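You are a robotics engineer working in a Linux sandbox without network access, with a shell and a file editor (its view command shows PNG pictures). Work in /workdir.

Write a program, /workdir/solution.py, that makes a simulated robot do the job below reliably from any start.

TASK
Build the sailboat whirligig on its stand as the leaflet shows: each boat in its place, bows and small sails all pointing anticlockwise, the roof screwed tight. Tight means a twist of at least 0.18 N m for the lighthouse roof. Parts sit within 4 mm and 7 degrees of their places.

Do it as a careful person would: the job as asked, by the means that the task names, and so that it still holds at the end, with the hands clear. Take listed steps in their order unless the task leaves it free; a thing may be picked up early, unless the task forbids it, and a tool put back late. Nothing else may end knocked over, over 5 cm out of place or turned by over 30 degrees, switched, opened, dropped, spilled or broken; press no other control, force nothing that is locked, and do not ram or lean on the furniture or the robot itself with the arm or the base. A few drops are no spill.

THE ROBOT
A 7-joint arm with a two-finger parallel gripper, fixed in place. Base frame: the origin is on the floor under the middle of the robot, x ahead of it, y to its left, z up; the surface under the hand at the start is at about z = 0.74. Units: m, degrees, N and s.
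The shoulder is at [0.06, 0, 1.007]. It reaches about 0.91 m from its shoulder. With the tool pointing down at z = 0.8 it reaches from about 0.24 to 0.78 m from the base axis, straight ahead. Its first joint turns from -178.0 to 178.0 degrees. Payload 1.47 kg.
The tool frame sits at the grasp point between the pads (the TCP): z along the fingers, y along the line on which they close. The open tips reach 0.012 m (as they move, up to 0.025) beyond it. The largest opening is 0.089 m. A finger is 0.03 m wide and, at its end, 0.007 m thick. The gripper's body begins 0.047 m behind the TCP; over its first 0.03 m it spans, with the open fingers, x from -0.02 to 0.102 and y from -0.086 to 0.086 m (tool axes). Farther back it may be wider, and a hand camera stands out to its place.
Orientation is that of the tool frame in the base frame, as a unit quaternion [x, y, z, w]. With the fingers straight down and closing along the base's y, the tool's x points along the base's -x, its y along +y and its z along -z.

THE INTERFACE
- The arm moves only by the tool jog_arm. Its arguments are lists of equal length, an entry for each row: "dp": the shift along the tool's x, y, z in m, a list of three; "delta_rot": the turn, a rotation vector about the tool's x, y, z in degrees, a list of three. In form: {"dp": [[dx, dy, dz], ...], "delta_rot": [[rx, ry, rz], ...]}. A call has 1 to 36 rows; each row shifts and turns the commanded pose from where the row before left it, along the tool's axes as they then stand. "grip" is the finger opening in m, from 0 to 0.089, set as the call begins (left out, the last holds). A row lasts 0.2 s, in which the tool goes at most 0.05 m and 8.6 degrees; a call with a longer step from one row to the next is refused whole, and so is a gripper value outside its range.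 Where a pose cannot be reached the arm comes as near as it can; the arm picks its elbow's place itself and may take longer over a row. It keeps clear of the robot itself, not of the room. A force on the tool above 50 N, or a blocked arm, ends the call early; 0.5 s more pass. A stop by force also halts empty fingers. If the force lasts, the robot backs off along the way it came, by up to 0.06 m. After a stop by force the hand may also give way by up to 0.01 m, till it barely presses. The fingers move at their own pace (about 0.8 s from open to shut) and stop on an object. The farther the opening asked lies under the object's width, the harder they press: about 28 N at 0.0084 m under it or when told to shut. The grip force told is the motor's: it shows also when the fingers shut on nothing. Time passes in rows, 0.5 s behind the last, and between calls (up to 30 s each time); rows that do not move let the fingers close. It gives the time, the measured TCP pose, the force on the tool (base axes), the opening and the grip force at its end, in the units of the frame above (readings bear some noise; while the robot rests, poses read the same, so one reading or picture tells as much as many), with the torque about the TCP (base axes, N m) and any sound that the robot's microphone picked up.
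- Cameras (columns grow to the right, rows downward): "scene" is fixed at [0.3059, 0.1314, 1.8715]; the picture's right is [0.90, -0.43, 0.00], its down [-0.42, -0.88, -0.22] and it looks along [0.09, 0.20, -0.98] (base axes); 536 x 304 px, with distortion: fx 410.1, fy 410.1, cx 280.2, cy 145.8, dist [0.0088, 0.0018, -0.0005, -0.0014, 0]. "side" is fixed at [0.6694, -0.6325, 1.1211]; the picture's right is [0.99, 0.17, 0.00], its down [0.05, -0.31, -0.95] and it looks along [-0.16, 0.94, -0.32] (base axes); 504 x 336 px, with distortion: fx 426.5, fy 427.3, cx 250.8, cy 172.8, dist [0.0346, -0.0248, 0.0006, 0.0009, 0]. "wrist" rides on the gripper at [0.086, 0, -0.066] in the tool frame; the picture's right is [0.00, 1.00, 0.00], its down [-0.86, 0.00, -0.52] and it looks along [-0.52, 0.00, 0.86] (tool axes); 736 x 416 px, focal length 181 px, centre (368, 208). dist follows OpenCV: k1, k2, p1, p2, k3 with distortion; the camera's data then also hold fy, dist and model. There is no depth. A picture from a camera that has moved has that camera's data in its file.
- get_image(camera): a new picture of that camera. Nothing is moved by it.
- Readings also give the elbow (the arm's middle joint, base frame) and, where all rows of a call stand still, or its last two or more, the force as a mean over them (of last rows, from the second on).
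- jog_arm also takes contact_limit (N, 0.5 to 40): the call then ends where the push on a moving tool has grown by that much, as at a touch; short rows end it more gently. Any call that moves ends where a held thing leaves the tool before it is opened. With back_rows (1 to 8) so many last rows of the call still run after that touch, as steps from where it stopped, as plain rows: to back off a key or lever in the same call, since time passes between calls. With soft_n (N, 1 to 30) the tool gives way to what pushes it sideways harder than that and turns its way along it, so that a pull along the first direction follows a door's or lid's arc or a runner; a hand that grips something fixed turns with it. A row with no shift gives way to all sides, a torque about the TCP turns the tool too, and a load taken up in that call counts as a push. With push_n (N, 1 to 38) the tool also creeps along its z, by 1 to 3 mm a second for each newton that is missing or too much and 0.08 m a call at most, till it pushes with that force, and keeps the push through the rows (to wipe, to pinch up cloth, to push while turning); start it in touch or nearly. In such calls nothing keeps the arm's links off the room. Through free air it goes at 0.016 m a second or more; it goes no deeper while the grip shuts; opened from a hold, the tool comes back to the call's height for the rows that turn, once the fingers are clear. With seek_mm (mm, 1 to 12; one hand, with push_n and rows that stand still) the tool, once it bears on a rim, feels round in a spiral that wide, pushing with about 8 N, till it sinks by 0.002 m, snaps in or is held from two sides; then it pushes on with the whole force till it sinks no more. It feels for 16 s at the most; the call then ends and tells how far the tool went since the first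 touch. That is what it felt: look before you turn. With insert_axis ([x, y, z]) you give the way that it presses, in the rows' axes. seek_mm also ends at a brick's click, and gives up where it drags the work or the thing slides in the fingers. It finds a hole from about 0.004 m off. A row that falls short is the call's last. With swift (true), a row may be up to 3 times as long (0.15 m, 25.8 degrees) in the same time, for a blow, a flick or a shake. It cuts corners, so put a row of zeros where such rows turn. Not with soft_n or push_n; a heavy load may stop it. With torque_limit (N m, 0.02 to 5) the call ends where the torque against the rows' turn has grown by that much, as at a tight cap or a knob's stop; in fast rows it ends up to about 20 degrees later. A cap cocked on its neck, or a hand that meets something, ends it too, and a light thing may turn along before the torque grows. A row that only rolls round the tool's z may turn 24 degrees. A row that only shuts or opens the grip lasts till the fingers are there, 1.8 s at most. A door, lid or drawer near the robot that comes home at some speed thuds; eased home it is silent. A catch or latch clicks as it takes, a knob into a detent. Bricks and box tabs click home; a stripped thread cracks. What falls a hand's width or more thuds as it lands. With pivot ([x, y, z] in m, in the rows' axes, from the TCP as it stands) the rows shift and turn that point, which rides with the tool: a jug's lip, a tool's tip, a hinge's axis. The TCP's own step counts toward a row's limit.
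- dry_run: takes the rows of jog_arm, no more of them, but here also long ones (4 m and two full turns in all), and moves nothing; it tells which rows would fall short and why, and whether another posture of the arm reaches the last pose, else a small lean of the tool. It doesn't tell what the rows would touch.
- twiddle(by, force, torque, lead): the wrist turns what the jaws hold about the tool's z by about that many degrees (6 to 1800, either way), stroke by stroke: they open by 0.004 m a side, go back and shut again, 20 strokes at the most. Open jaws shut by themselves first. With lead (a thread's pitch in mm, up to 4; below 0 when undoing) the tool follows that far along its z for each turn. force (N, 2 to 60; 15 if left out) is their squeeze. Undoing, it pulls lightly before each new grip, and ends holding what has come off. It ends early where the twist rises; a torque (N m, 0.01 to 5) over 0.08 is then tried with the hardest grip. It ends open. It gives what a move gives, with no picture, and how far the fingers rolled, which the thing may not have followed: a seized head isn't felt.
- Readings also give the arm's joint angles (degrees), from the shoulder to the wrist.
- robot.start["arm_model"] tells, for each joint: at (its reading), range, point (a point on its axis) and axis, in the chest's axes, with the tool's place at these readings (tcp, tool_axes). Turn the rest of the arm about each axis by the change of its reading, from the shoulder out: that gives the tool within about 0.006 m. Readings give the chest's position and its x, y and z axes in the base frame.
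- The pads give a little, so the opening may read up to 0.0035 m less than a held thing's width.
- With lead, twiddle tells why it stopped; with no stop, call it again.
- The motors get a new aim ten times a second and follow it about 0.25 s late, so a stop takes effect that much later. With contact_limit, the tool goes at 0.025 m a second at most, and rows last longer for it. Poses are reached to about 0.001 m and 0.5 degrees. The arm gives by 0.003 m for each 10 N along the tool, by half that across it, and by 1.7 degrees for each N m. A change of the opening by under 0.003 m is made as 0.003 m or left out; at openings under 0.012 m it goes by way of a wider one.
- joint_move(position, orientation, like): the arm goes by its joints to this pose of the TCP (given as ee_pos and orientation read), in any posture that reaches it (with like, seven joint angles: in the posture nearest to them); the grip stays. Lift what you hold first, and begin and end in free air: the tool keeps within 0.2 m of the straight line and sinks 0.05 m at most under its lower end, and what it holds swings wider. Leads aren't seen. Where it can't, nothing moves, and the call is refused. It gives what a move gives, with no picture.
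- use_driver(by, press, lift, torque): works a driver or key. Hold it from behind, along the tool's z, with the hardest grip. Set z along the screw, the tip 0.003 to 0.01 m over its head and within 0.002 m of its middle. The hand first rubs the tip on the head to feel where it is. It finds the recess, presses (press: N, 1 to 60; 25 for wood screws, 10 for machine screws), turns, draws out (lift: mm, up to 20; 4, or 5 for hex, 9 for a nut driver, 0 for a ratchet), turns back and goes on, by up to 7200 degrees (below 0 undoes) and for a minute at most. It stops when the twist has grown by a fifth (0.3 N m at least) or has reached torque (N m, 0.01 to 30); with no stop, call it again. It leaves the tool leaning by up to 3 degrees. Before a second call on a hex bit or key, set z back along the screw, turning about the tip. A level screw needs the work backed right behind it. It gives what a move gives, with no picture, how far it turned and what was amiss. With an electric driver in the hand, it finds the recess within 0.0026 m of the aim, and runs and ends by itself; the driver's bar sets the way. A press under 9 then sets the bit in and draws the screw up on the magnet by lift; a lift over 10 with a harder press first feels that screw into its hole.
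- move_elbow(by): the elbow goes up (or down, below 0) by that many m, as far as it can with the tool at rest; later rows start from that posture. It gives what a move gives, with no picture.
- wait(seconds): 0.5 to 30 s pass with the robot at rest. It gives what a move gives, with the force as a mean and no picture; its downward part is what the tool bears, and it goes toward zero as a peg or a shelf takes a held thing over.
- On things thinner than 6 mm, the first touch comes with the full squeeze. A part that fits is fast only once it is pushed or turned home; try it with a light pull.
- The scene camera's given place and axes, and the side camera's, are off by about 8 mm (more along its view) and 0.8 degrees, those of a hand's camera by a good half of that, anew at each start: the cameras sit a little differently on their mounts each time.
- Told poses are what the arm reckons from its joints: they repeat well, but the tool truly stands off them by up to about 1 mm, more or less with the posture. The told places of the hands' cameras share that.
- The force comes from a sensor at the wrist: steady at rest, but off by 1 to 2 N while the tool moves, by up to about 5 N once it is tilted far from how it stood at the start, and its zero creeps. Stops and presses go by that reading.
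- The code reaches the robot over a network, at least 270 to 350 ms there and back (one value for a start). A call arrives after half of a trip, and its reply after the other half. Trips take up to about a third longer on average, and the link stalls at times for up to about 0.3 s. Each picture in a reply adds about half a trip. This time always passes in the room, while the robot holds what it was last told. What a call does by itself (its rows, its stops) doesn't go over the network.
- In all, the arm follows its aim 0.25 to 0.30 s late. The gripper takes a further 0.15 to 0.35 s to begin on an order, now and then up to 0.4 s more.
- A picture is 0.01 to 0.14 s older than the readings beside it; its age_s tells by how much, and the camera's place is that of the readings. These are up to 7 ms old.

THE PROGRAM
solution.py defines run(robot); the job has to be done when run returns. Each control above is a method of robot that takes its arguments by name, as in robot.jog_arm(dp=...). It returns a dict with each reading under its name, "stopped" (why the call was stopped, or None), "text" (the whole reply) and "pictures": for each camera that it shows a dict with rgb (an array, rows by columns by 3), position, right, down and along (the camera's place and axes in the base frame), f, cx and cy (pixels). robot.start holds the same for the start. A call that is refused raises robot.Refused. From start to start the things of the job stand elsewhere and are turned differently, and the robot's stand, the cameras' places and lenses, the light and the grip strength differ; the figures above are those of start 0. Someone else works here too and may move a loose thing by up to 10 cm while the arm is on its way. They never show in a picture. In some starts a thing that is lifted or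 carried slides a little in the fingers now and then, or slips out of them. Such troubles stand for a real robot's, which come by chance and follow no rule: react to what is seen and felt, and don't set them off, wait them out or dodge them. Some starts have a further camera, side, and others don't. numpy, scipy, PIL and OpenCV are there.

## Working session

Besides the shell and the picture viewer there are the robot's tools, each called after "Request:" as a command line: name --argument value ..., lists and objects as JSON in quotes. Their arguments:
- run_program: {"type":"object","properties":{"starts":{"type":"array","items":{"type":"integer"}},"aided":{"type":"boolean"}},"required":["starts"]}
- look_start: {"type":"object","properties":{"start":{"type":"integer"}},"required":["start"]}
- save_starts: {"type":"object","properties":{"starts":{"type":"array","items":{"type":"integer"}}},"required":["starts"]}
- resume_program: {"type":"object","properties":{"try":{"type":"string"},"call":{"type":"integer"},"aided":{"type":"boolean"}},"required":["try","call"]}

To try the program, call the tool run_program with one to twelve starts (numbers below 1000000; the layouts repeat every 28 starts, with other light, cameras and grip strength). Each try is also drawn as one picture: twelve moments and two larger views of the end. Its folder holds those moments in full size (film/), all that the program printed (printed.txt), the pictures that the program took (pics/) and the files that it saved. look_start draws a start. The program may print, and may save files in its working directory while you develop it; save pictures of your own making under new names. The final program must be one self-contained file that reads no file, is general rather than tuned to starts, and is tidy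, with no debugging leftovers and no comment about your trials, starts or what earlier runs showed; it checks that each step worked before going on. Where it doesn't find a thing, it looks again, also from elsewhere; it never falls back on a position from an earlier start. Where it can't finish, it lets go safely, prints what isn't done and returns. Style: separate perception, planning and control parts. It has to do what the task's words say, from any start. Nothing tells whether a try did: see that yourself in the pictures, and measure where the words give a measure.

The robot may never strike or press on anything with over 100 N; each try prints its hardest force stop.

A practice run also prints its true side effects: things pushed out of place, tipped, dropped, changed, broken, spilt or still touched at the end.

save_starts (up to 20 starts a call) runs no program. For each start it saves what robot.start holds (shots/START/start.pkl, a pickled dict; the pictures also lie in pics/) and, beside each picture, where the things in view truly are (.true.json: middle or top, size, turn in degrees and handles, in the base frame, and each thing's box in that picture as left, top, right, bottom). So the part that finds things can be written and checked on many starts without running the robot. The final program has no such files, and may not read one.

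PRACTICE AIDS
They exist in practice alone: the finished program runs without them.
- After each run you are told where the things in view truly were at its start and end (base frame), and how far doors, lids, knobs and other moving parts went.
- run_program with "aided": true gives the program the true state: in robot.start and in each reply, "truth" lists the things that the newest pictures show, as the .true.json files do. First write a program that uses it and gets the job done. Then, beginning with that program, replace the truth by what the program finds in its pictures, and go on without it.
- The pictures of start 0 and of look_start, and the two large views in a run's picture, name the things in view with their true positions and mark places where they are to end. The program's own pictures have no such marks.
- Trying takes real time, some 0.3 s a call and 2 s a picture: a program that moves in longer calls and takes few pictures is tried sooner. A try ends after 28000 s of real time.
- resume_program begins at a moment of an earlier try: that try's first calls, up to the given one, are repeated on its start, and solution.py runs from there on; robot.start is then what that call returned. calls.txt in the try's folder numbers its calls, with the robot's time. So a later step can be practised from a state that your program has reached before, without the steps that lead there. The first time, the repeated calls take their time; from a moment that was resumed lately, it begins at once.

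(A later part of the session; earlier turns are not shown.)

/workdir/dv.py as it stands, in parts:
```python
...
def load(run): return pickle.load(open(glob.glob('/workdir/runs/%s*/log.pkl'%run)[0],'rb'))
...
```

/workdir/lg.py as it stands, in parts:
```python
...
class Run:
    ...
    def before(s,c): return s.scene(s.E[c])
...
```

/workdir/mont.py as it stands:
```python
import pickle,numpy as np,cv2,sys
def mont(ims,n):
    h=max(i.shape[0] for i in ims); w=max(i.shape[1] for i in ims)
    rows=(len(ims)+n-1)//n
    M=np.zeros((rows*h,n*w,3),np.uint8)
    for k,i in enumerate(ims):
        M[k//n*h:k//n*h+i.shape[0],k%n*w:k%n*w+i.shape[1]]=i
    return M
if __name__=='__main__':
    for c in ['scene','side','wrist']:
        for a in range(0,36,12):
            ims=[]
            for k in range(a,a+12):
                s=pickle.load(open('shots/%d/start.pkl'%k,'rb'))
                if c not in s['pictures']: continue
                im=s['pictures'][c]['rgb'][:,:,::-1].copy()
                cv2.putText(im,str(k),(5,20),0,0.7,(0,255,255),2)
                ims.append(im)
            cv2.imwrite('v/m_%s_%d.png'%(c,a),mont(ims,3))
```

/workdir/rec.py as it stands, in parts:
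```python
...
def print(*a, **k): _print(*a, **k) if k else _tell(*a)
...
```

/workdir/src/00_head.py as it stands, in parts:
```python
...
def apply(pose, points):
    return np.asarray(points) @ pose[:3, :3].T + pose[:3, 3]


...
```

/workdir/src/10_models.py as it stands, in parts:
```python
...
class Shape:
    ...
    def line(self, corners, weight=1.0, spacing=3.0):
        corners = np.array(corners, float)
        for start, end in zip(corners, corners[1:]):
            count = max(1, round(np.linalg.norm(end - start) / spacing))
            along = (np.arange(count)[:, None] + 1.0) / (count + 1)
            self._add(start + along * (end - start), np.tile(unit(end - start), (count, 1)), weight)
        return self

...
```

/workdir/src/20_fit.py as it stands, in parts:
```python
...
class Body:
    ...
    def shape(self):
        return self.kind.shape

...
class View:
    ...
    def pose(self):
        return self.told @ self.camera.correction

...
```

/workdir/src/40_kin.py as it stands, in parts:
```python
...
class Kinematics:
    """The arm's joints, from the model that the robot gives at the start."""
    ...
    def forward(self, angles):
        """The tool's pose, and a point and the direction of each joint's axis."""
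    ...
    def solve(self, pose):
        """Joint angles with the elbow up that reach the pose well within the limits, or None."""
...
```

```bash
cd /workdir && cat src/20_fit.py; cat rec.py; cat lg.py; cat exp/e11.py
```

```text
# ======================================================================================
# Perception
# ======================================================================================

CAMERA_MOUNT = shift(0.0865, 0, -0.067) @ turn("y", -31.16) @ turn("z", 90)

# How far a fit may turn a body (degrees) and shift it (mm) about and along x, y and z.
ON_TABLE = (0, 0, 5, 8, 8, 0)
ON_SEAT = (0, 0, 2, 1.5, 1.5, 0)
IN_HAND = (1.5, 5, 0, 4, 1.5, 4)
SLIDING = (0, 5, 0, 0, 0.5, 4)
TUMBLED = (8, 8, 8, 6, 6, 6)

# Hue range (degrees), then the saturations and brightnesses (table = 1) at which a match
# is nil and full.
COLOURS = {
    "table": (None, (0.16, 0.08), (0.4, 0.6)),
    "white": (None, (0.33, 0.25), (1.1, 2.1)),
    "canvas": (None, (0.45, 0.35), (1.1, 1.8)),
    "black": (None, (9, 8), (0.95, 0.35)),
    "red": ((-12, 16), (0.25, 0.35), (0.3, 0.5)),
    "orange": ((20, 45), (0.24, 0.32), (0.8, 1.1)),
    "wood": ((18, 45), (0.11, 0.19), (0.8, 1.1)),
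    "brass": ((24, 56), (0.1, 0.18), (0.6, 0.8)),
    "yellow": ((35, 62), (0.12, 0.2), (0.7, 1.0)),
    "green": ((95, 128), (0.09, 0.17), (0.25, 0.45)),
    "sea green": ((127, 160), (0.07, 0.15), (0.25, 0.45)),
    "teal": ((163, 198), (0.14, 0.22), (0.25, 0.45)),
    "blue": ((205, 236), (0.2, 0.3), (0.25, 0.45)),
}


@dataclass(eq=False)
class Body:
    """A thing and its pose (in the tool frame while it is held).

    joint is where it sits, if it isn't loose, and checked tells that it was seen to be home there.
    """
    kind: Kind
    pose: np.ndarray
    held: bool = False
    joint: Joint = None
    checked: bool = False

    @property
    def shape(self):
        return self.kind.shape

    @property
    def middle(self):
        return apply(self.pose, self.shape.middle)

    def pose_in(self, view):
        return view.tool @ self.pose if self.held else self.pose


class HandCamera:
    """How the camera truly sits, relative to its told pose, and how it shows the table's grey."""

    def __init__(self):
        self.error = np.zeros(6)
        self.correction = np.eye(4)
        self.grey = np.full(3, 110, np.float32)


def ramp(values, nil, full):
    return np.clip((values - nil) / (full - nil), 0, 1)


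class View:
    """One picture of the hand camera."""

    def __init__(self, picture, camera, opening):
        axes = np.column_stack([picture["right"], picture["down"], picture["along"]])
        self.told = make_pose(Rotation.from_matrix(axes).as_matrix(), picture["position"])
        self.tool = self.told @ inverse(CAMERA_MOUNT)
        self.camera, self.hand = camera, hand_shape(round(opening / MM))
        self.focal = picture["f"]
        self.centre = np.array([picture["cx"], picture["cy"]]) - 0.5
        self.image = cv2.GaussianBlur(np.asarray(picture["rgb"], np.float32), (0, 0), 0.6)
        self.size = np.array(self.image.shape[1::-1])

    @property
    def pose(self):
        return self.told @ self.camera.correction

    def project(self, points):
        local = apply(inverse(self.pose), points)
        return self.centre + self.focal * local[..., :2] / np.maximum(local[..., 2:], 1e-3)

    def sample(self, pixels, image):
        return cv2.remap(image, np.asarray(pixels, np.float32), None, cv2.INTER_LINEAR,
                         borderMode=cv2.BORDER_REPLICATE)

    @cached_property
    def tints(self):
        return cv2.split(cv2.cvtColor(self.image / self.camera.grey, cv2.COLOR_RGB2HSV))

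    @lru_cache(maxsize=8)
    def likeness(self, colour):
        """For each pixel, how well it matches one of the COLOURS (or print), from 0 to 1."""
        if colour == "print":
            shade = np.log(self.image.mean(2) + 8)
            return ramp(cv2.GaussianBlur(abs(shade - cv2.GaussianBlur(shade, (0, 0), 2)), (0, 0), 2), 0.02, 0.04)
        hues, saturations, brightnesses = COLOURS[colour]
        hue, saturation, brightness = self.tints
        match = ramp(saturation, *saturations) * ramp(brightness, *brightnesses)
        if hues:
            match *= ramp(abs(wrap(hue - sum(hues) / 2)) - (hues[1] - hues[0]) / 2, 4, -4)
        return match

    def silhouette(self, shape, pose, grow=0):
        """The pixels that a shape covers, grown (or shrunk) by some pixels."""
        mask = np.zeros(self.image.shape[:2], np.uint8)
        for corners in shape.corners:
            if apply(inverse(self.pose) @ pose, corners)[:, 2].max() > 0.02:
                pixels = np.clip(self.project(apply(pose, corners)), -5e4, 5e4)
                cv2.fillConvexPoly(mask, cv2.convexHull((8 * pixels).round().astype(np.int32)), 1, shift=3)
        kernel = np.ones((2 * abs(grow) + 1,) * 2, np.uint8)
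        return (cv2.dilate if grow > 0 else cv2.erode)(mask, kernel) > 0

    @cached_property
    def hand_pixels(self):
        return self.silhouette(self.hand, self.tool, 5)

    @cached_property
    def steepness(self):
        """For each pixel, the cosine between its ray and the plumb line."""
        pixels = np.dstack(np.meshgrid(*map(np.arange, self.size)))
        rays = unit(np.dstack([pixels - self.centre, np.full(pixels.shape[:2], self.focal)]))
        return np.maximum(-rays @ self.told[2, :3], 0).astype(np.float32)

    def free_of(self, others):
        """The pixels that show neither the hand nor any of the others."""
        covered = self.hand_pixels.copy()
        for body in others:
            covered |= self.silhouette(body.shape, body.pose_in(self), 1)
        return ~covered

    def colour_distance(self, colour, others):
        """For each pixel, how far off the nearest one of a colour is; little where others cover it."""
        own = (self.likeness(colour) > 0.3) & ~self.hand_pixels
        for body in others:
            own &= ~self.silhouette(body.shape, body.pose_in(self), 2) | (self.likeness(body.kind.colour) < 0.1)
        distance = cv2.distanceTransform(np.uint8(~own), cv2.DIST_L2, 3)
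        return np.where(self.free_of(others), 6 * np.log1p(distance / 6), np.minimum(distance, 5)).astype(np.float32)

    def sees(self, points, others=()):
        """Which points are in the picture and hidden neither by the hand nor by others."""
        pixels, eye = self.project(points), self.pose[:3, 3]
        seen = ((pixels > 4) & (pixels < self.size - 5)).all(-1)
        for shape, pose in [(self.hand, self.tool)] + [(b.shape, b.pose_in(self)) for b in others]:
            back = inverse(pose)
            seen[seen] = ~shape.hides(apply(back, points[seen]), apply(back, eye), 1.2 * MM)
        return seen

    def edges_of(self, body, others=()):
        """The visible edge points of a body: places, pixels, pixel normals and weights."""
        pose = body.pose_in(self)
        eye = apply(inverse(pose), self.pose[:3, 3])
        points, tangents, weights = body.shape.edges_from(eye)
        seen = ~body.shape.hides(points, eye, -0.25 * MM)
        points, tangents = apply(pose, points), tangents @ pose[:3, :3].T
        seen[seen] = self.sees(points[seen], [b for b in others if b is not body])
        points, pixels = points[seen], self.project(points[seen])
        along = unit(self.project(points + 0.5 * MM * tangents[seen]) - pixels)
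        return points, pixels, along[:, ::-1] * (1, -1), weights[seen]

    def find_edges(self, pixels, normals, reach):
        """For each pixel, the offset along its normal to the likeliest edge, and how distinct that is."""
        steps = np.arange(-reach - 2.0, reach + 2.01, 0.5)
        profile = self.sample(pixels[:, None] + steps[:, None] * normals[:, None], self.image)
        slope = np.linalg.norm(profile[:, 2:] - profile[:, :-2], axis=2)
        before, middle, after = slope[:, :-2], slope[:, 1:-1], slope[:, 2:]
        merit = np.sqrt(middle) * np.exp(-0.5 * (steps[2:-2] / (0.6 * reach)) ** 2)
        merit *= (middle >= before) & (middle > after)
        pick = np.arange(len(pixels)), merit.argmax(1)
        bend = np.minimum(before[pick] - 2 * middle[pick] + after[pick], -1e-6)
        offset = steps[2:-2][pick[1]] + np.clip(0.25 * (before[pick] - after[pick]) / bend, -0.5, 0.5)
        return offset, np.clip((middle[pick] - 2.0) / 10.0, 0.0, 1.0) * (merit[pick] > 0)


def fit(bodies, views, others=(), play=ON_TABLE, reaches=(4, 3, 2, 1.5, 1.5), calibrate=False):
    """Moves the bodies (and the camera's mount) until their edges lie on those in the views."""
    camera, everything = views[0].camera, list(bodies) + [b for b in others if b not in bodies]
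    play = np.tile(np.r_[np.radians(play[:3]), np.array(play[3:]) * MM], len(bodies))
    play = np.r_[play, np.r_[np.radians([0.8] * 3), [6 * MM] * 3] * calibrate]
    free, moved = play > 0, np.r_[np.zeros(6 * len(bodies)), camera.error]
    for reach in reaches:
        rows, offsets, weights = [np.zeros((0, len(play)))], [np.zeros(0)], [np.zeros(0)]
        for view, (index, body) in product(views, enumerate(bodies)):
            points, pixels, normals, weight = view.edges_of(body, everything)
            if len(points) < 5:
                continue
            offset, distinct = view.find_edges(pixels, normals, reach)
            local = apply(inverse(view.pose), points)
            pull = np.c_[normals, -(normals * local[:, :2]).sum(1) / local[:, 2]] * view.focal / local[:, 2:]
            frame = (view.tool if body.held else np.eye(4)) @ shift(*body.middle)
            own_pull = pull @ view.pose[:3, :3].T @ frame[:3, :3]
            row = np.zeros((len(points), len(play)))
            row[:, 6 * index:6 * index + 6] = np.c_[np.cross(apply(inverse(frame), points), own_pull), own_pull]
            row[:, -6:] = -np.c_[np.cross(local, pull), pull]
            rows.append(row)
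            offsets.append(offset)
            weights.append(weight * distinct)
        rows, offsets, weights = np.vstack(rows)[:, free], np.concatenate(offsets), np.concatenate(weights)
        step, stiffness = np.zeros(len(play)), 1 / play[free] ** 2
        for scale in (0.6, 0.4, 0.3, 0.3):
            trust = weights / (1 + ((offsets - rows @ step[free]) / (scale * reach)) ** 2) ** 2
            step[free] = np.linalg.solve(rows.T * trust @ rows + np.diag(stiffness),
                                         rows.T @ (trust * offsets) - stiffness * moved[free])
        moved += step
        camera.error, camera.correction = moved[-6:].copy(), twist(moved[-6:])
        for index, body in enumerate(bodies):
            body.pose = about(body.middle, twist(step[6 * index:6 * index + 6])) @ body.pose


def support(body, views, others=()):
    """The share of a body's visible edges that the views bear out (0 if too few are visible)."""
    agreed = total = 0.0
    for view in views:
        points, pixels, normals, weight = view.edges_of(body, others)
        if len(points) >= 5:
            offset, distinct = view.find_edges(pixels, normals, 1.5)
            agreed += (weight * distinct * np.exp(-0.5 * (offset / 0.8) ** 2)).sum()
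            total += weight.sum()
    return agreed / max(total, 15.0)


# ---- development recorder
import pickle as _pk, time as _time, traceback as _tb
np.set_printoptions(suppress=True, precision=3, linewidth=200)
_JOINTS = [None] + RACK_JOINTS + LEAFLET_JOINTS; _OUT = open('trace.txt', 'w'); _TRUE = {}
_LOG = []; _B = []; _N = [0, 0.0]; _LAST = {}
def _snap():
    s = _B[0].scene
    return dict(bodies=[(b.kind.name, b.pose.copy(), b.held, _JOINTS.index(b.joint)) for b in s.bodies], error=_B[0].arm.camera.error.copy(), grey=_B[0].arm.camera.grey.copy(), table=s.table, clutter=s.clutter, seen=s.held_as_seen)
def _say(*a): _print('%4d %6.1f' % tuple(_N), *a, file=_OUT, flush=True)
import builtins; _print = builtins.print
def _tell(*a): _say(*a); _print('%4d' % _N[0], *a)
def _truth(T):
    for t in T or ():
        c = np.array(t['centre']); n = t['name']
        if 'sail' in n: continue
        if n in _TRUE and np.linalg.norm(c - _TRUE[n][0]) > 0.004 and not any(n.split()[0] == k.split()[0] and n.split()[-1] == k.split()[-1] for k in _TRUE[n][2] | _HANDLED): _tell('MOVED', n, _TRUE[n][0], c, _TRUE[n][1], t['yaw'], t['tilt'])
        _TRUE[n] = c, t['yaw'], set()
    h = _B[0].scene.held
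    if h:
        p = apply(_B[0].arm.tool @ h.pose, h.shape.middle); near = min(T or [], key=lambda t: np.linalg.norm(t['centre'] - p), default=None)
        if near and np.linalg.norm(near['centre'] - p) < 0.05: _say('   true held', near['name'], ((near['centre'] - p) @ _B[0].arm.tool[:3, :3] / MM).round(1), near['tilt'])
_HANDLED = set()
class _Robot:
    def __init__(s, r): s._r = r; s.start = r.start; s.Refused = r.Refused
    def __getattr__(s, n):
        def call(**kw):
            if _B[0].scene.held: _HANDLED.add(_B[0].scene.held.kind.name)
            rep = getattr(s._r, n)(**kw); _N[0] += 1; _N[1] = rep.get('time_s', _N[1])
            if n == 'get_image':
                _truth(rep.get('truth'))
                _LOG.append(dict(call=_N[0], opening=_B[0].arm.opening, stack=[f.name for f in _tb.extract_stack() if f.name[0] != '_' and f.name not in ('call', 'look', 'wrapped', 'run', '<module>')][-4:], truth=rep.get('truth'), pic={k: v for k, v in rep['pictures'][kw['camera']].items() if k != 'rgb'}, **_snap()))
            else:
                _LAST.update(rep)
                st = rep.get('stopped')
                if st and 'as much as was asked' not in st and n != 'twiddle': _tell('STOP', n, st)
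                if n != 'jog_arm' or (st and 'as much as was asked' not in st): _say('  .', n, st, np.round(rep['joint angles']).astype(int), rep['gripper_width'], rep['ee_pos'])
                extra = [l for l in rep['text'].split('\n') if l.split(':')[0] not in ('time_s', 'ee_pos', 'orientation', 'force', 'ft_torque', 'gripper_width', 'grasp_force', 'joint angles', 'elbow', 'chest position', 'chest axes', 'fingers rolled', 'strokes') and not l.startswith(('stopped', 'mean force', 'joints allow', 'stops so far', 'hardest press'))]
                if extra and n != 'move_elbow': _say('  !', extra)
            return rep
        return call
def _trace(cls, name, after):
    f = getattr(cls, name)
    def wrapped(self, *a, **k):
        before = {b: b.pose for b in _B[0].scene.bodies}
        r = f(self, *a, **k); after(self, a, r, before); return r
    setattr(cls, name, wrapped)
def _d(p, q): return '%s %s' % (((q - p)[:3, 3] / MM).round(1), np.degrees(Rotation.from_matrix(q[:3, :3] @ p[:3, :3].T).as_rotvec()).round(1))
_trace(Scene, 'sight', lambda s, a, r, B: len(a[1]) == 1 and _say(' sight', a[0].kind.name, r, _d(B[a[0]], a[0].pose), '%.2f %.2f' % (support(a[0], a[1], s.bodies), colour_match(a[0], a[1], s.bodies))))
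def _close(s, a, r, B):
    _say(' closely', a[0].kind.name, None if r is None else _d(a[0].pose, r) + ' %.2f' % support(Body(a[0].kind, r), a[1], s.without(a[0])))
_trace(Scene, 'sight_closely', _close)
_trace(Scene, 'sight_mounted', lambda s, a, r, B: _say(' mounted', a[0].kind.name, r if r is None else round(r / MM, 1), 'yaw %.1f' % heading(s.the(STAND).pose)))
_trace(Scene, 'seize', lambda s, a, r, B: _say(' seize', a[0].kind.name, r, 'off', _d(inverse(a[2]), inverse(a[1].tool) @ B[a[0]]), 'bias', _d(a[0].pose, s.held_as_seen), 'w', _B[0].arm.opening, 'tilt %.0f' % (180 - tilt_of(a[1].tool)), np.round(_B[0].arm.angles).astype(int)))
def _held(s, a, r, B):
    m, p = s.pose_in_hand([s.held_as_seen], a[0], IN_HAND); (_tell if has_moved(B[s.held], s.held.pose, 1.5 * MM, 1.5) else _say)(' held', r, _d(B[s.held], s.held.pose), 'free', _d(s.held_as_seen, p), '%.2f' % m, np.round(_B[0].arm.angles).astype(int))
_trace(Scene, 'sight_held', _held)
_trace(Planner, 'in_the_way', lambda s, a, r, B: _say('in the way', [k.kind.name for k in r], 'yaw', heading(s.scene.the(STAND).pose)))
_trace(Builder, 'get_bearings', lambda s, a, r, B: _say('cal', np.degrees(s.arm.camera.error[:3]), s.arm.camera.error[3:] / MM, [k.name for k in s.scene.missing()]))
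_trace(Builder, 'set_down', lambda s, a, r, B: _say('set down'))
def _made(s, a, r, B):
    T = [t for e in _LOG[-4:] for t in e['truth'] or () if all(w in t['name'].split() for w in a[0].name.split())]
    t = min(T[::-1], key=lambda t: round(np.linalg.norm(t['centre'] - (r.middle if r else a[1])), 2), default=None)
    _say('made out', a[0].name, 'lead', a[1], r and ('joint' if r.joint else '', r.middle, round(tilt_of(r.pose))), 'true', t and (t['centre'], t['tilt']))
_trace(Scene, 'make_out', _made)
_fe = Arm.feel; _TAPS = []
def _feel(self, *a, **k):
    r = _fe(self, *a, **k); _TAPS.append(self.tool[2, 3]); return r
Arm.feel = _feel
_wd = Arm.work_down
def _work_down(self, height):
    _TAPS.clear(); _wd(self, height); _say(' down taps', len(_TAPS), ((np.array(_TAPS) - height) / MM).round(1), 'F', _LAST['force'])
Arm.work_down = _work_down
def print(*a, **k): _print(*a, **k) if k else _tell(*a)
_lg = Builder.let_go
def _let_go(self, pose, joint=None):
    _say(' let go', _d(pose, self.arm.tool @ self.scene.held.pose) if self.scene.held.kind.symmetry == 360 else (((self.arm.tool @ self.scene.held.pose) - pose)[:3, 3] / MM).round(1), 'F', _LAST['force']); _lg(self, pose, joint)
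Builder.let_go = _let_go
_init = Builder.__init__
def _init2(self, robot): _B.append(self); _init(self, robot)
Builder.__init__ = _init2
_run = run
def run(robot):
    t0 = _time.time()
    try: _run(_Robot(robot))
    except Exception: _say(_tb.format_exc()); _print(_tb.format_exc()[-120:])
    _LOG.append(dict(call=_N[0], **_snap())); _pk.dump(_LOG, open('log.pkl', 'wb')); _say('END cpu %.0f real %.0f' % (_time.process_time(), _time.time() - t0))
from dv import *
import json,sys,os
from PIL import Image
ALL={k.name:k for k in Scene.SEARCH_ORDER+[SAIL]}
LJ=[None]+RACK_JOINTS+LEAFLET_JOINTS
def rundir(r): return sorted(glob.glob('/workdir/runs/%s*'%r))[-1] if not os.path.isdir('/workdir/runs/'+r) else '/workdir/runs/'+r
class Run:
    def __init__(s,r):
        s.d=rundir(r);s.L=pickle.load(open(s.d+'/log.pkl','rb'));s.k=int(s.d.split('start')[1].split('_')[0]);s.E={e['call']:e for e in s.L if 'pic' in e}
    def scene(s,e):
        S=Scene();S.table=e['table'];S.clutter=e['clutter'];S.held_as_seen=e['seen']
        for n,p,h,m in e['bodies']:
            S.bodies.append(Body(ALL[n],p,h,LJ[m]))
        return S
    def after(s,c): return s.scene(next(e for e in s.L if e['call']>c or 'pic' not in e))
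    def before(s,c): return s.scene(s.E[c])
    def cam(s,e=None):
        e=e or s.L[-1];c=HandCamera();c.error=e['error'].copy();c.correction=twist(c.error);c.grey=e['grey'];return c
    def view(s,c,cam=None):
        e=s.E[c];p=dict(e['pic']);p['rgb']=np.array(Image.open(sorted(glob.glob(s.d+'/pics/*_wrist.png'),key=lambda f:int(f.split('/')[-1].split('_')[0]))[1+list(s.E).index(c)]).convert('RGB'));v=View(p,cam or s.cam(),e['opening']);v.rgb=p['rgb'];return v
    def ls(s):
        for c,e in s.E.items(): print(c,'/'.join(e['stack']),[n for n,p,h,m in e['bodies'] if h])

_lu = Builder.line_up; _DROPPED = set(); _RNG = []
def _line_up(self, joint):
    if not _RNG: _RNG.append(np.random.default_rng(int(self.scene.the(STAND).pose[0, 3] * 1e5)))
    rng = _RNG[0]; body = self.scene.held
    if joint.base is not RACK and joint not in _DROPPED:
        _DROPPED.add(joint)
        if rng.random() < (0.75 if body.kind is SAIL else 0.15 if body.kind in (BRASS_DISC, GALLERY) else 0.45):
            tool = self.planner.placing(self.scene.seats(joint), joint.depth, inverse(body.pose), self.width, self.planner.obstacles())[1]
            route = self.planner.route(self.arm.tool, self.planner.viewpoint(shift(z=joint.depth) @ tool, self.arm.opening, 0.035), self.arm.opening)
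            n = rng.integers(0, 9); self.arm.move(route[:n])
            self.arm._jog([route[min(n + 1, len(route) - 1)]], step=0.02, pause=3, grip=min(self.width + 0.012, 0.088)); self.arm.opening_asked = self.arm.opening
            raise Trouble('INJECTED %s at %s' % (body.kind.name, self.arm.tool[:3, 3].round(2)))
    return _lu(self, joint)
Builder.line_up = _line_up
```

```bash
cd /workdir && export OMP_NUM_THREADS=1 OPENBLAS_NUM_THREADS=1; ls runs | tail -8; cat dv.py | head -60; grep -v "hardest press" runs/024_start27/trace.txt | awk '$1>=925 && $1<=990' | cut -c1-230
```

```text
023_start26
023_start4
024_start13
024_start16
024_start23
024_start25
024_start27
024_start8
import glob,pickle,cv2,numpy as np
for f in sorted(glob.glob('/workdir/src/*.py')): exec(compile(open(f).read(),f,'exec'))
from mont import mont
def load(run): return pickle.load(open(glob.glob('/workdir/runs/%s*/log.pkl'%run)[0],'rb'))
def mkviews(L,cam): 
    V=[]
    for p in L:
        v=View(p,cam,p['reading']['gripper_width']);v.rgb=p['rgb'];v.tag=p['tag'];V.append(v)
    return V
def overlay(v,bodies,others=(),z=4,size=None,pad=12):
    E=[v.edges_of(b,list(bodies)+list(others)) for b in bodies];px=np.vstack([e[1] for e in E])
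    if len(px)==0: return np.zeros((50,50,3),np.uint8)
    lo=np.maximum(px.min(0)-pad,0).astype(int);hi=np.minimum(px.max(0)+pad,v.size).astype(int)
    if size: z=size/max(hi-lo)
    im=cv2.resize(np.ascontiguousarray(v.rgb[lo[1]:hi[1],lo[0]:hi[0],::-1]),None,fx=z,fy=z,interpolation=cv2.INTER_CUBIC)
    for p in px: cv2.circle(im,tuple(np.round(((p-lo+0.5)*z-0.5)*4).astype(int)),4,(255,0,255),-1,cv2.LINE_AA,2)
    return im
def label(im,t): 
    im=np.ascontiguousarray(im);cv2.putText(im,t,(3,14),0,0.5,(0,0,0),3);cv2.putText(im,t,(3,14),0,0.5,(0,255,255),1);return im
np.set_printoptions(suppress=True,precision=4,linewidth=200)
def rectify(v,T,x0,x1,y0,y1,res=0.15,grid=10):
    X,Y=np.meshgrid(np.arange(x0,x1,res),np.arange(y1,y0,-res));P=apply(T,np.stack([X,Y,0*X],-1)*MM)
    px=v.project(P).astype(np.float32);im=cv2.remap(np.ascontiguousarray(v.rgb[:,:,::-1]),px[...,0],px[...,1],cv2.INTER_CUBIC)
    for x in range(int(np.ceil(x0/grid))*grid,int(x1),grid):
        for y in range(int(np.ceil(y0/grid))*grid,int(y1),grid): cv2.drawMarker(im,(int(round((x-x0)/res)),int(round((y1-y)/res))),(0,0,255) if x and y else (255,0,0),0,7,1)
    return im
 926 2598.8  sight rack True [-0.1 -0.1  0. ] [ 0.   0.  -0.1] 0.97 0.86
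 926 2598.8  closely sail [ 1.9 -1.3  0. ] [0.  0.  0.1] 0.76
 926 2598.8  sight sail True [-0.3 -0.   0. ] [ 0.   0.  -0.1] 0.75 0.29
 928 2601.6  seize sail True off [-1.   0.5 -0.8] [-0.3 -0.3 -0. ] bias [0.4 0.2 0.9] [-0.3  1.4  0. ] w 0.005 tilt 0 [ 76  26  17 104  -9  51 -48]
 931 2610.5    true held wooden sail [ 0.2  0.4 -0.2] 0
 931 2610.5  sight stand True [ 1.5 -2.5  0. ] [0.  0.  0.2] 0.76 0.69
 931 2610.5  closely blue hull [-0.3 -0.3  0. ] [ 0.   0.  -0.6] 0.90
 931 2610.5  held True [-0.3  0.   0. ] [0. 0. 0.] free [-0.1  0.  -0.1] [0.1 0.  0. ] 0.84 [ 55 -10   6 130   1  59  -7]
 935 2622.0  down taps 2 [12.9  0.1] F [0.2, 0.3, 0.6]
 935 2622.0  let go [-0.2 -0.1  0.1] [-0.  -0.1  0. ] F [0.2, 0.3, 0.6]
 939 2628.6  sight stand True [0.2 1.  0. ] [0.  0.  0.2] 0.82 0.73
 939 2628.6  mounted sail 1.0 yaw 67.4
 942 2638.0  sight sail True [-0.4 -0.5  0. ] [ 0.  -0.  -0.1] 0.84 0.93
 944 2643.8 Trouble: the hand didn't get to where it was sent.
 945 2645.6   . wait None [  59   36   14  106   46   36 -110] 0.0409 [0.1677, 0.5919, 0.7815]
 948 2655.3   . joint_move None [ 67 -10   2 101   0  89   0] 0.0409 [0.2038, 0.3944, 1.1299]
 968 2703.5   . move_elbow None [ 30  24 -30  79  15  56  -8] 0.0874 [0.7343, 0.083, 1.081]
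 971 2709.9   . move_elbow None [  1  23 -26  79  13  55  -8] 0.0874 [0.7034, -0.2215, 1.081]
 974 2716.4   . move_elbow None [-33  22 -16  80   7  54  -4] 0.0874 [0.5395, -0.4793, 1.0789]
 975 2716.4  mounted blue hull -1.4 yaw 66.7
 975 2716.4  mounted orange hull -2.1 yaw 66.7
 975 2716.4  mounted sail -0.3 yaw 66.7
 975 2716.4  mounted red hull -0.4 yaw 66.7
 975 2716.4  mounted green hull -0.4 yaw 66.7
 980 2746.9   . move_elbow None [ 43  32  31 109  30  36 -96] 0.0413 [0.166, 0.5844, 0.8335]
 981 2746.9  sight sail True [-0.3 -0.9  0. ] [-0.  0. -0.] 0.86 0.94
 984 2752.8  sight sail True [-0.3 -0.3  0. ] [ 0.  -0.   0.3] 0.70 0.61
 986 2755.4  seize sail True off [-0.1 -0.3 -0.7] [ 0.2 -0.3 -0.3] bias [-2.1 -0.7  0.5] [-0.1 -1.5  0. ] w 0.0112 tilt 35 [  44   40   31  108   30   30 -100]
 987 2757.8 Trouble: the jaws didn't shut well on the sail.
 988 2759.7   . wait None [  44   40   31  108   30   30 -100] 0.0413 [0.1685, 0.5837, 0.7696]
```

```bash
cd /workdir && export OMP_NUM_THREADS=1 OPENBLAS_NUM_THREADS=1; cat > /tmp/e.py <<'E'
from lg import *
R=Run('024_start27')
import pickle
st=pickle.load(open(sorted(glob.glob('/workdir/shots/*/start.pkl'))[0],'rb'))
K=Kinematics(st)
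print(st['arm_model'])
for c,q in ((942,[59,36,14,106,46,36,-110]),(984,[44,40,31,108,30,30,-100])):
    S=R.before(c)
    t,p,a=K.forward(np.array(q,float))
    print('tool',t[:3,3],'joints');print(p)
    qs=K.solve(t);print('solve',qs);print(K.forward(qs)[1])
    for b in S.bodies:
        pts=apply(b.pose,b.shape.skin)
        links=np.vstack([np.linspace(p[3],p[4],22),np.linspace(p[4],p[6],8)])
        d=np.linalg.norm(pts[:,None]-links,axis=2)
        p2=K.forward(qs)[1]
        l2=np.vstack([np.linspace(p2[3],p2[4],22),np.linspace(p2[4],p2[6],8)])
        d2=np.linalg.norm(pts[:,None]-l2,axis=2)
        if d.min()<0.2: print(b.kind.name,b.pose[:3,3],round(d.min(),3),round(d2.min(),3),links[np.unravel_index(d.argmin(),d.shape)[1]])
E
python3 /tmp/e.py 2>&1 | cut -c1-700; ls runs/024_start27/film | head -20
```

```text
{'at': [47.5, 2.4, 0.28, 98.61, 0.01, 78.96, -132.26], 'range': [[-175.0, 175.0], [-116.0, 118.0], [-175.0, 175.0], [-3.0, 181.0], [-175.0, 175.0], [-95.0, 178.0], [-175.0, 175.0]], 'point': [[0.06, 0.0, 0.0], [0.06, 0.0, 0.0], [0.0683, 0.009, 0.2927], [0.1035, 0.0479, 0.2905], [0.3394, 0.3078, 0.3012], [0.3394, 0.3078, 0.3012], [0.3905, 0.3641, 0.2043]], 'axis': [[0.0, 0.0, 1.0], [-0.7373, 0.6756, 0.0], [0.0282, 0.0308, 0.9991], [-0.7405, 0.672, 0.0002], [0.6596, 0.7269, -0.1909], [-0.7405, 0.672, 0.0004], [0.0001, 0.0007, -1.0]], 'slides': [False, False, False, False, False, False, False], 'tcp': [0.3905, 0.3642, 0.0545], 'tool_axes': [[-1.0, -0.0006, -0.0001], [-0.0006, 1.0, 0.0007], [0.0
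tool [0.1718 0.5914 0.7822] joints
[[ 0.0598 -0.      1.007 ]
 [ 0.0598 -0.      1.007 ]
 [ 0.1485  0.1475  1.244 ]
 [ 0.1588  0.1894  1.2141]
 [ 0.2219  0.459   0.998 ]
 [ 0.2219  0.459   0.998 ]
 [ 0.2391  0.5373  0.9046]]
solve [  70.1531   35.3329    1.0179  105.0352   54.9314   40.7286 -114.6901]
[[ 0.0598 -0.      1.007 ]
 [ 0.0598 -0.      1.007 ]
 [ 0.1174  0.1593  1.246 ]
 [ 0.131   0.1999  1.2156]
 [ 0.2196  0.4636  1.0014]
 [ 0.2196  0.4636  1.0014]
 [ 0.2391  0.5373  0.9046]]
stand [0.3628 0.3816 0.74  ] 0.171 0.175 [0.2244 0.4702 0.9847]
blue hull [0.2505 0.4275 0.801 ] 0.103 0.103 [0.2391 0.5373 0.9046]
white arm [0.3628 0.3816 0.788 ] 0.133 0.133 [0.2391 0.5373 0.9046]
gallery disc [0.3628 0.3816 0.886 ] 0.16 0.163 [0.2293 0.4926 0.958 ]
lantern bead [0.3628 0.3816 0.895 ] 0.163 0.167 [0.2268 0.4814 0.9713]
black tower piece [0.3628 0.3816 0.851 ] 0.172 0.175 [0.2293 0.4926 0.958 ]
sail [0.2403 0.4032 0.811 ] 0.072 0.076 [0.2268 0.4814 0.9713]
teal arm [0.3628 0.3816 0.788 ] 0.188 0.188 [0.2391 0.5373 0.9046]
white tower piece [0.3628 0.3816 0.806 ] 0.182 0.183 [0.2342 0.5149 0.9313]
roof [0.3628 0.3816 0.917 ] 0.155 0.159 [0.2268 0.4814 0.9713]
red hull [0.4096 0.4938 0.801 ] 0.135 0.135 [0.2391 0.5373 0.9046]
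sail [0.1679 0.5849 0.7427] 0.159 0.159 [0.2391 0.5373 0.9046]
tool [0.1691 0.5879 0.7755] joints
[[ 0.0598 -0.      1.007 ]
 [ 0.0598 -0.      1.007 ]
 [ 0.1953  0.1307  1.2314]
 [ 0.2013  0.1742  1.2025]
 [ 0.2266  0.4489  0.9852]
 [ 0.2266  0.4489  0.9852]
 [ 0.2372  0.5351  0.898 ]]
solve [  70.2475   35.788     1.0332  105.3886   55.2756   40.6815 -114.5508]
[[ 0.0598 -0.      1.007 ]
 [ 0.0598 -0.      1.007 ]
 [ 0.1178  0.1612  1.2447]
 [ 0.1312  0.2016  1.214 ]
 [ 0.2183  0.4626  0.9958]
 [ 0.2183  0.4626  0.9958]
 [ 0.2372  0.535   0.898 ]]
stand [0.363  0.3813 0.74  ] 0.16 0.174 [0.2266 0.4489 0.9852]
blue hull [0.2513 0.4286 0.801 ] 0.097 0.097 [0.2372 0.5351 0.898 ]
white arm [0.363  0.3813 0.788 ] 0.126 0.126 [0.2372 0.5351 0.898 ]
gallery disc [0.363  0.3813 0.886 ] 0.15 0.161 [0.2296 0.4735 0.9603]
lantern bead [0.363  0.3813 0.895 ] 0.152 0.166 [0.2281 0.4612 0.9728]
black tower piece [0.363  0.3813 0.851 ] 0.163 0.173 [0.2296 0.4735 0.9603]
sail [0.2408 0.4044 0.811 ] 0.057 0.072 [0.2281 0.4612 0.9728]
teal arm [0.363  0.3813 0.788 ] 0.187 0.187 [0.2372 0.5351 0.898 ]
white tower piece [0.363  0.3813 0.806 ] 0.175 0.181 [0.2327 0.4981 0.9354]
roof [0.363  0.3813 0.917 ] 0.144 0.158 [0.2281 0.4612 0.9728]
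red hull [0.4112 0.4928 0.801 ] 0.135 0.135 [0.2372 0.5351 0.898 ]
sail [0.1678 0.5843 0.7427] 0.153 0.153 [0.2372 0.5351 0.898 ]
00_0s.png
01_54s.png
02_171s.png
03_301s.png
04_490s.png
05_749s.png
06_1104s.png
07_1364s.png
08_1697s.png
09_2217s.png
10_2734s.png
11_3285s.png
```

```bash
cd /workdir && export OMP_NUM_THREADS=1 OPENBLAS_NUM_THREADS=1; cat mont.py; python3 - <<'E'
import cv2,glob
for f in sorted(glob.glob('/workdir/runs/024_start27/film/*'))[-3:]: print(f,cv2.imread(f).shape)
a=[cv2.imread(f) for f in sorted(glob.glob('/workdir/runs/024_start27/film/*'))[-3:]]
import numpy as np
cv2.imwrite('v/a.png',np.vstack(a[:2]))
E
ls runs/024_start27; ls start0/pics
```

```text
import pickle,numpy as np,cv2,sys
def mont(ims,n):
    h=max(i.shape[0] for i in ims); w=max(i.shape[1] for i in ims)
    rows=(len(ims)+n-1)//n
    M=np.zeros((rows*h,n*w,3),np.uint8)
    for k,i in enumerate(ims):
        M[k//n*h:k//n*h+i.shape[0],k%n*w:k%n*w+i.shape[1]]=i
    return M
if __name__=='__main__':
    for c in ['scene','side','wrist']:
        for a in range(0,36,12):
            ims=[]
            for k in range(a,a+12):
                s=pickle.load(open('shots/%d/start.pkl'%k,'rb'))
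                if c not in s['pictures']: continue
                im=s['pictures'][c]['rgb'][:,:,::-1].copy()
                cv2.putText(im,str(k),(5,20),0,0.7,(0,255,255),2)
                ims.append(im)
            cv2.imwrite('v/m_%s_%d.png'%(c,a),mont(ims,3))
/workdir/runs/024_start27/film/09_2217s.png (400, 640, 3)
/workdir/runs/024_start27/film/10_2734s.png (400, 640, 3)
/workdir/runs/024_start27/film/11_3285s.png (400, 640, 3)
calls.txt
film
film.png
log.pkl
pics
printed.txt
solution.py
trace.txt
000_scene.json
000_scene.png
000_side.json
000_side.png
000_wrist.json
000_wrist.png
```

View /workdir/v/a.png

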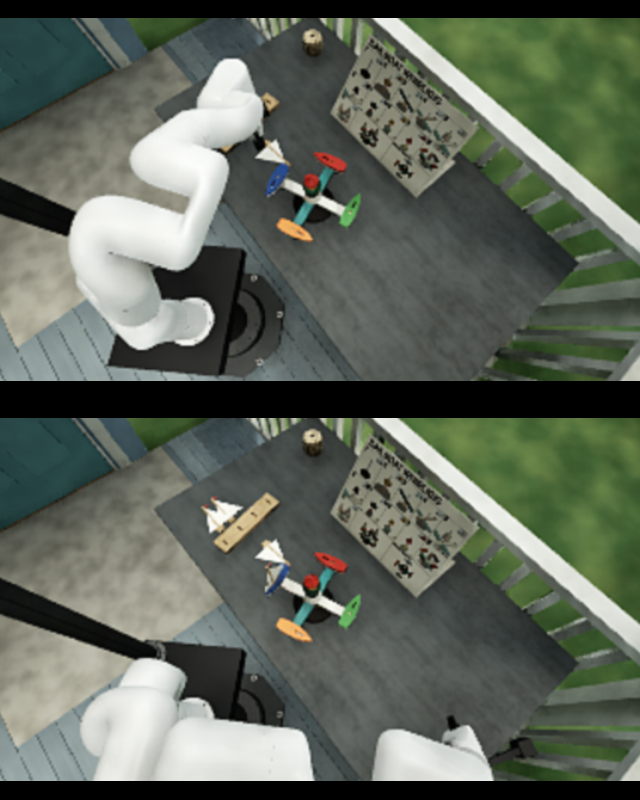

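```bash
cd /workdir && export OMP_NUM_THREADS=1 OPENBLAS_NUM_THREADS=1; cat > /tmp/e.py <<'E'
from lg import *
import pickle
ims=[]
for k in range(0,28):
    st=pickle.load(open('/workdir/shots/%d/start.pkl'%k,'rb'))
    K=Kinematics(st);q=np.array(st['joint angles'])
    t,p,a=K.forward(q)
    if k not in (0,1,2,3): continue
    print(k,q,list(st['pictures']))
    for cam in ('scene','side'):
        if cam not in st['pictures']: continue
        c=st['pictures'][cam];R=np.array([c['right'],c['down'],c['along']])
        z=2
        im=cv2.resize(np.ascontiguousarray(c['rgb'][:,:,::-1]),None,fx=z,fy=z,interpolation=cv2.INTER_CUBIC)
        def pr(P):
            l=(np.array(P)-c['position'])@R.T;return tuple(((c['f']*l[:2]/l[2]+(c['cx'],c['cy']))*z).astype(int).tolist())
        corner=p[4]-0.3425*a[4]
        for u,v,col in ((p[3],corner,(0,0,255)),(corner,p[4],(0,0,255)),(p[4],p[4]+0.1*a[5],(0,255,0)),(p[4],p[4]-0.1*a[5],(255,0,0)),(p[4],p[6],(0,0,255)),(p[6],t[:3,3],(0,255,255))):
            cv2.line(im,pr(u),pr(v),col,1)
        ims.append(im)
cv2.imwrite('v/a.png',mont(ims[:4],2))
E
python3 /tmp/e.py 2>&1 | cut -c1-300
```

```text
0 [  47.5    2.4    0.3   98.6    0.    79.  -132.3] ['scene', 'wrist', 'side']
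1 [  63.5  -35.8  -31.9  129.   -18.1   82.8 -141.1] ['scene', 'wrist', 'side']
2 [-36.9 -12.4  -2.5 111.5  -0.6  80.9 140.8] ['scene', 'wrist', 'side']
3 [-35.9  -4.8   2.3 117.8   0.2  67.  146.2] ['scene', 'wrist', 'side']
```

View /workdir/v/a.png

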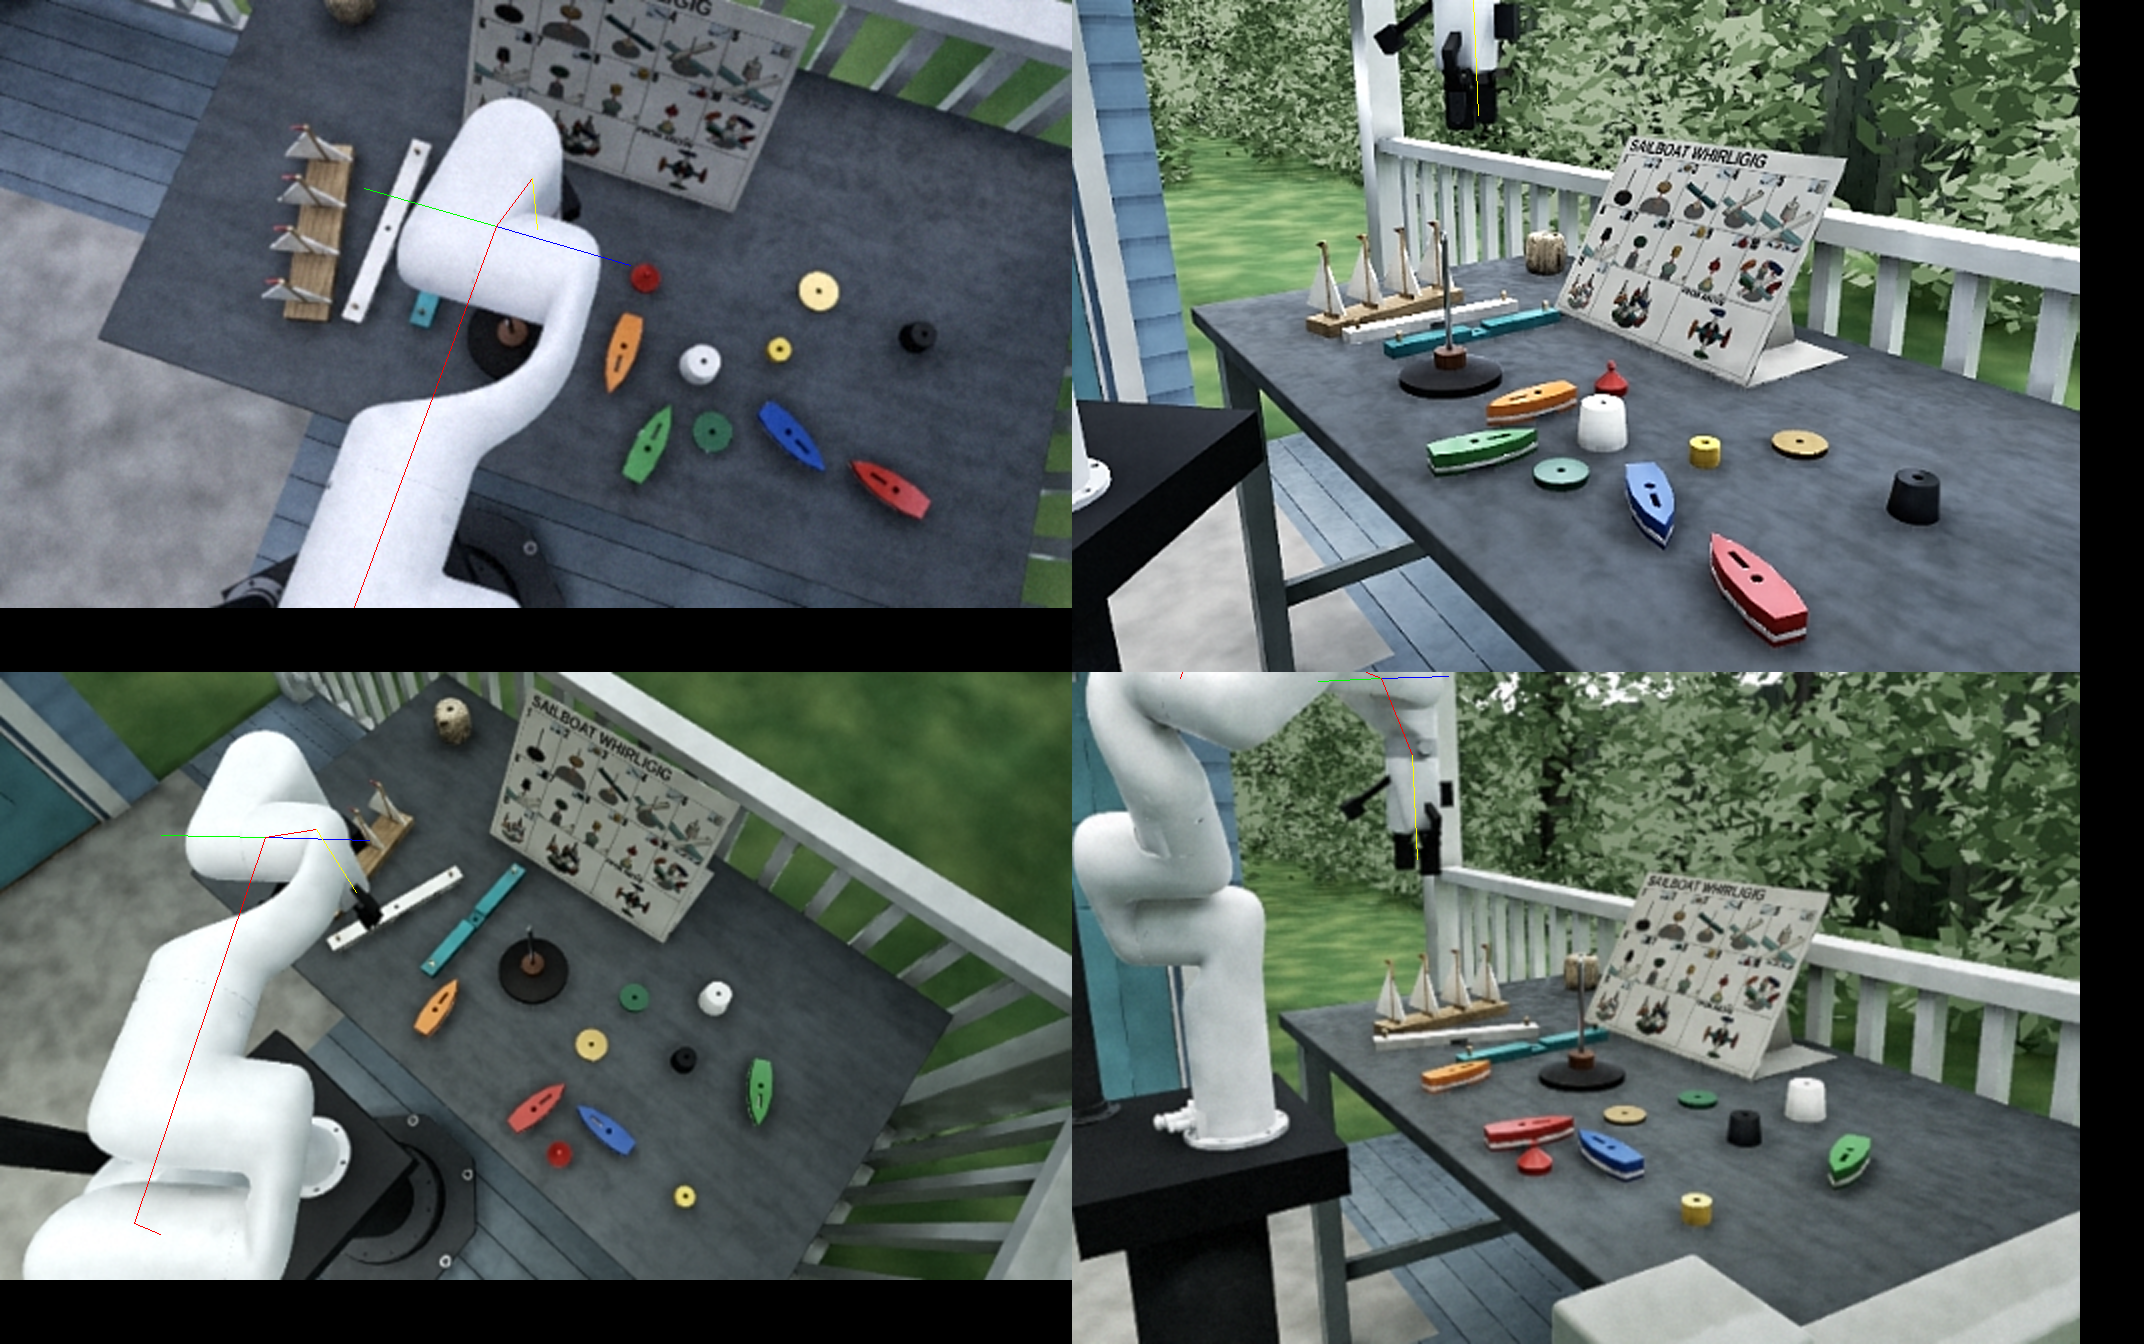

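```bash
cd /workdir && export OMP_NUM_THREADS=1 OPENBLAS_NUM_THREADS=1; cat > /tmp/e.py <<'E'
from lg import *
R=Run('024_start27')
import pickle
st=pickle.load(open(sorted(glob.glob('/workdir/shots/*/start.pkl'))[0],'rb'))
K=Kinematics(st)
def links(q):
    t,p,a=K.forward(np.array(q,float))
    w=p[4]
    return np.vstack([np.linspace(w-0.34*a[4],w,18),np.linspace(w-0.15*a[4]-0.01*a[5],w-0.07*a[4]-0.04*a[5],4),np.linspace(w-0.07*a[4]-0.04*a[5],w-0.04*a[5],4),np.linspace(w-0.035*a[5],w+0.035*a[5],5),np.linspace(w+0.035*a[5],p[6],4)])
for c,q in ((942,[59,36,14,106,46,36,-110]),(984,[44,40,31,108,30,30,-100]),(984,[43,32,31,109,30,36,-96])):
    S=R.before(c)
    t,p,a=K.forward(np.array(q,float))
    qs=K.solve(t)
    for b in S.bodies:
        pts=apply(b.pose,b.shape.skin)
        d=np.linalg.norm(pts[:,None]-links(q),axis=2);d2=np.linalg.norm(pts[:,None]-links(qs),axis=2)
        if d.min()<0.1: print(c,b.kind.name,round(d.min(),3),round(d2.min(),3),np.unravel_index(d.argmin(),d.shape)[1])
E
python3 /tmp/e.py 2>&1 | cut -c1-300; grep -v "hardest press" runs/024_start27/trace.txt | awk '$1>=1135 && $1<=1150' | cut -c1-230; grep -n "lean" runs/024_start27/*.txt | head | cut -c1-300
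```

```text
942 sail 0.043 0.049 25
984 blue hull 0.097 0.097 34
984 sail 0.029 0.043 25
984 sail 0.081 0.09 25
1135 3225.2   . move_elbow None [ 92  48   8  59  -6  74 -40] 0.0874 [-0.018, 0.6738, 0.9008]
1138 3230.7 made out sail lead [0.005 0.655 0.765] ('', array([-0.008,  0.674,  0.746]), 92) true ([-0.008, 0.674, 0.746], 92)
1141 3266.8  sight sail True [-0.5 -0.7  0. ] [-0.   0.  -0.2] 0.84 0.87
1143 3272.5 Trouble: the hand didn't get to where it was sent.
1144 3274.4   . wait None [  52   37   23  108   39   33 -106] 0.0416 [0.1656, 0.5914, 0.7861]
1147 3284.4   . joint_move None [ 65 -10   4 101   1  89   0] 0.0416 [0.2033, 0.3946, 1.1304]
1147 3284.4 Not done: sail on the red hull.
1147 3284.4 Not done: sail on the orange hull.
1147 3284.4 Not done: sail on the green hull.
1147 3284.4 END cpu 570 real 2282
runs/024_start27/trace.txt:336: 944 2643.8   ! ['the forearm leant on something, up to 39 N', 'hardest press of base, trunk or arm so far: 38 N']
runs/024_start27/trace.txt:339: 945 2645.6   ! ['the forearm leant on something, up to 36 N', 'hardest press of base, trunk or arm so far: 38 N']
runs/024_start27/trace.txt:340: 946 2647.5   ! ['the forearm leant on something, up to 35 N', 'hardest press of base, trunk or arm so far: 38 N']
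runs/024_start27/trace.txt:372: 983 2752.8   ! ['the forearm leant on something, up to 24 N', 'hardest press of base, trunk or arm so far: 38 N']
runs/024_start27/trace.txt:514:1143 3272.5   ! ['the forearm leant on something, up to 46 N', 'hardest press of base, trunk or arm so far: 46 N']
runs/024_start27/trace.txt:517:1144 3274.4   ! ['the forearm leant on something, up to 46 N', 'hardest press of base, trunk or arm so far: 46 N']
runs/024_start27/trace.txt:518:1145 3276.7   ! ['the forearm leant on something, up to 45 N', 'hardest press of base, trunk or arm so far: 46 N']
```

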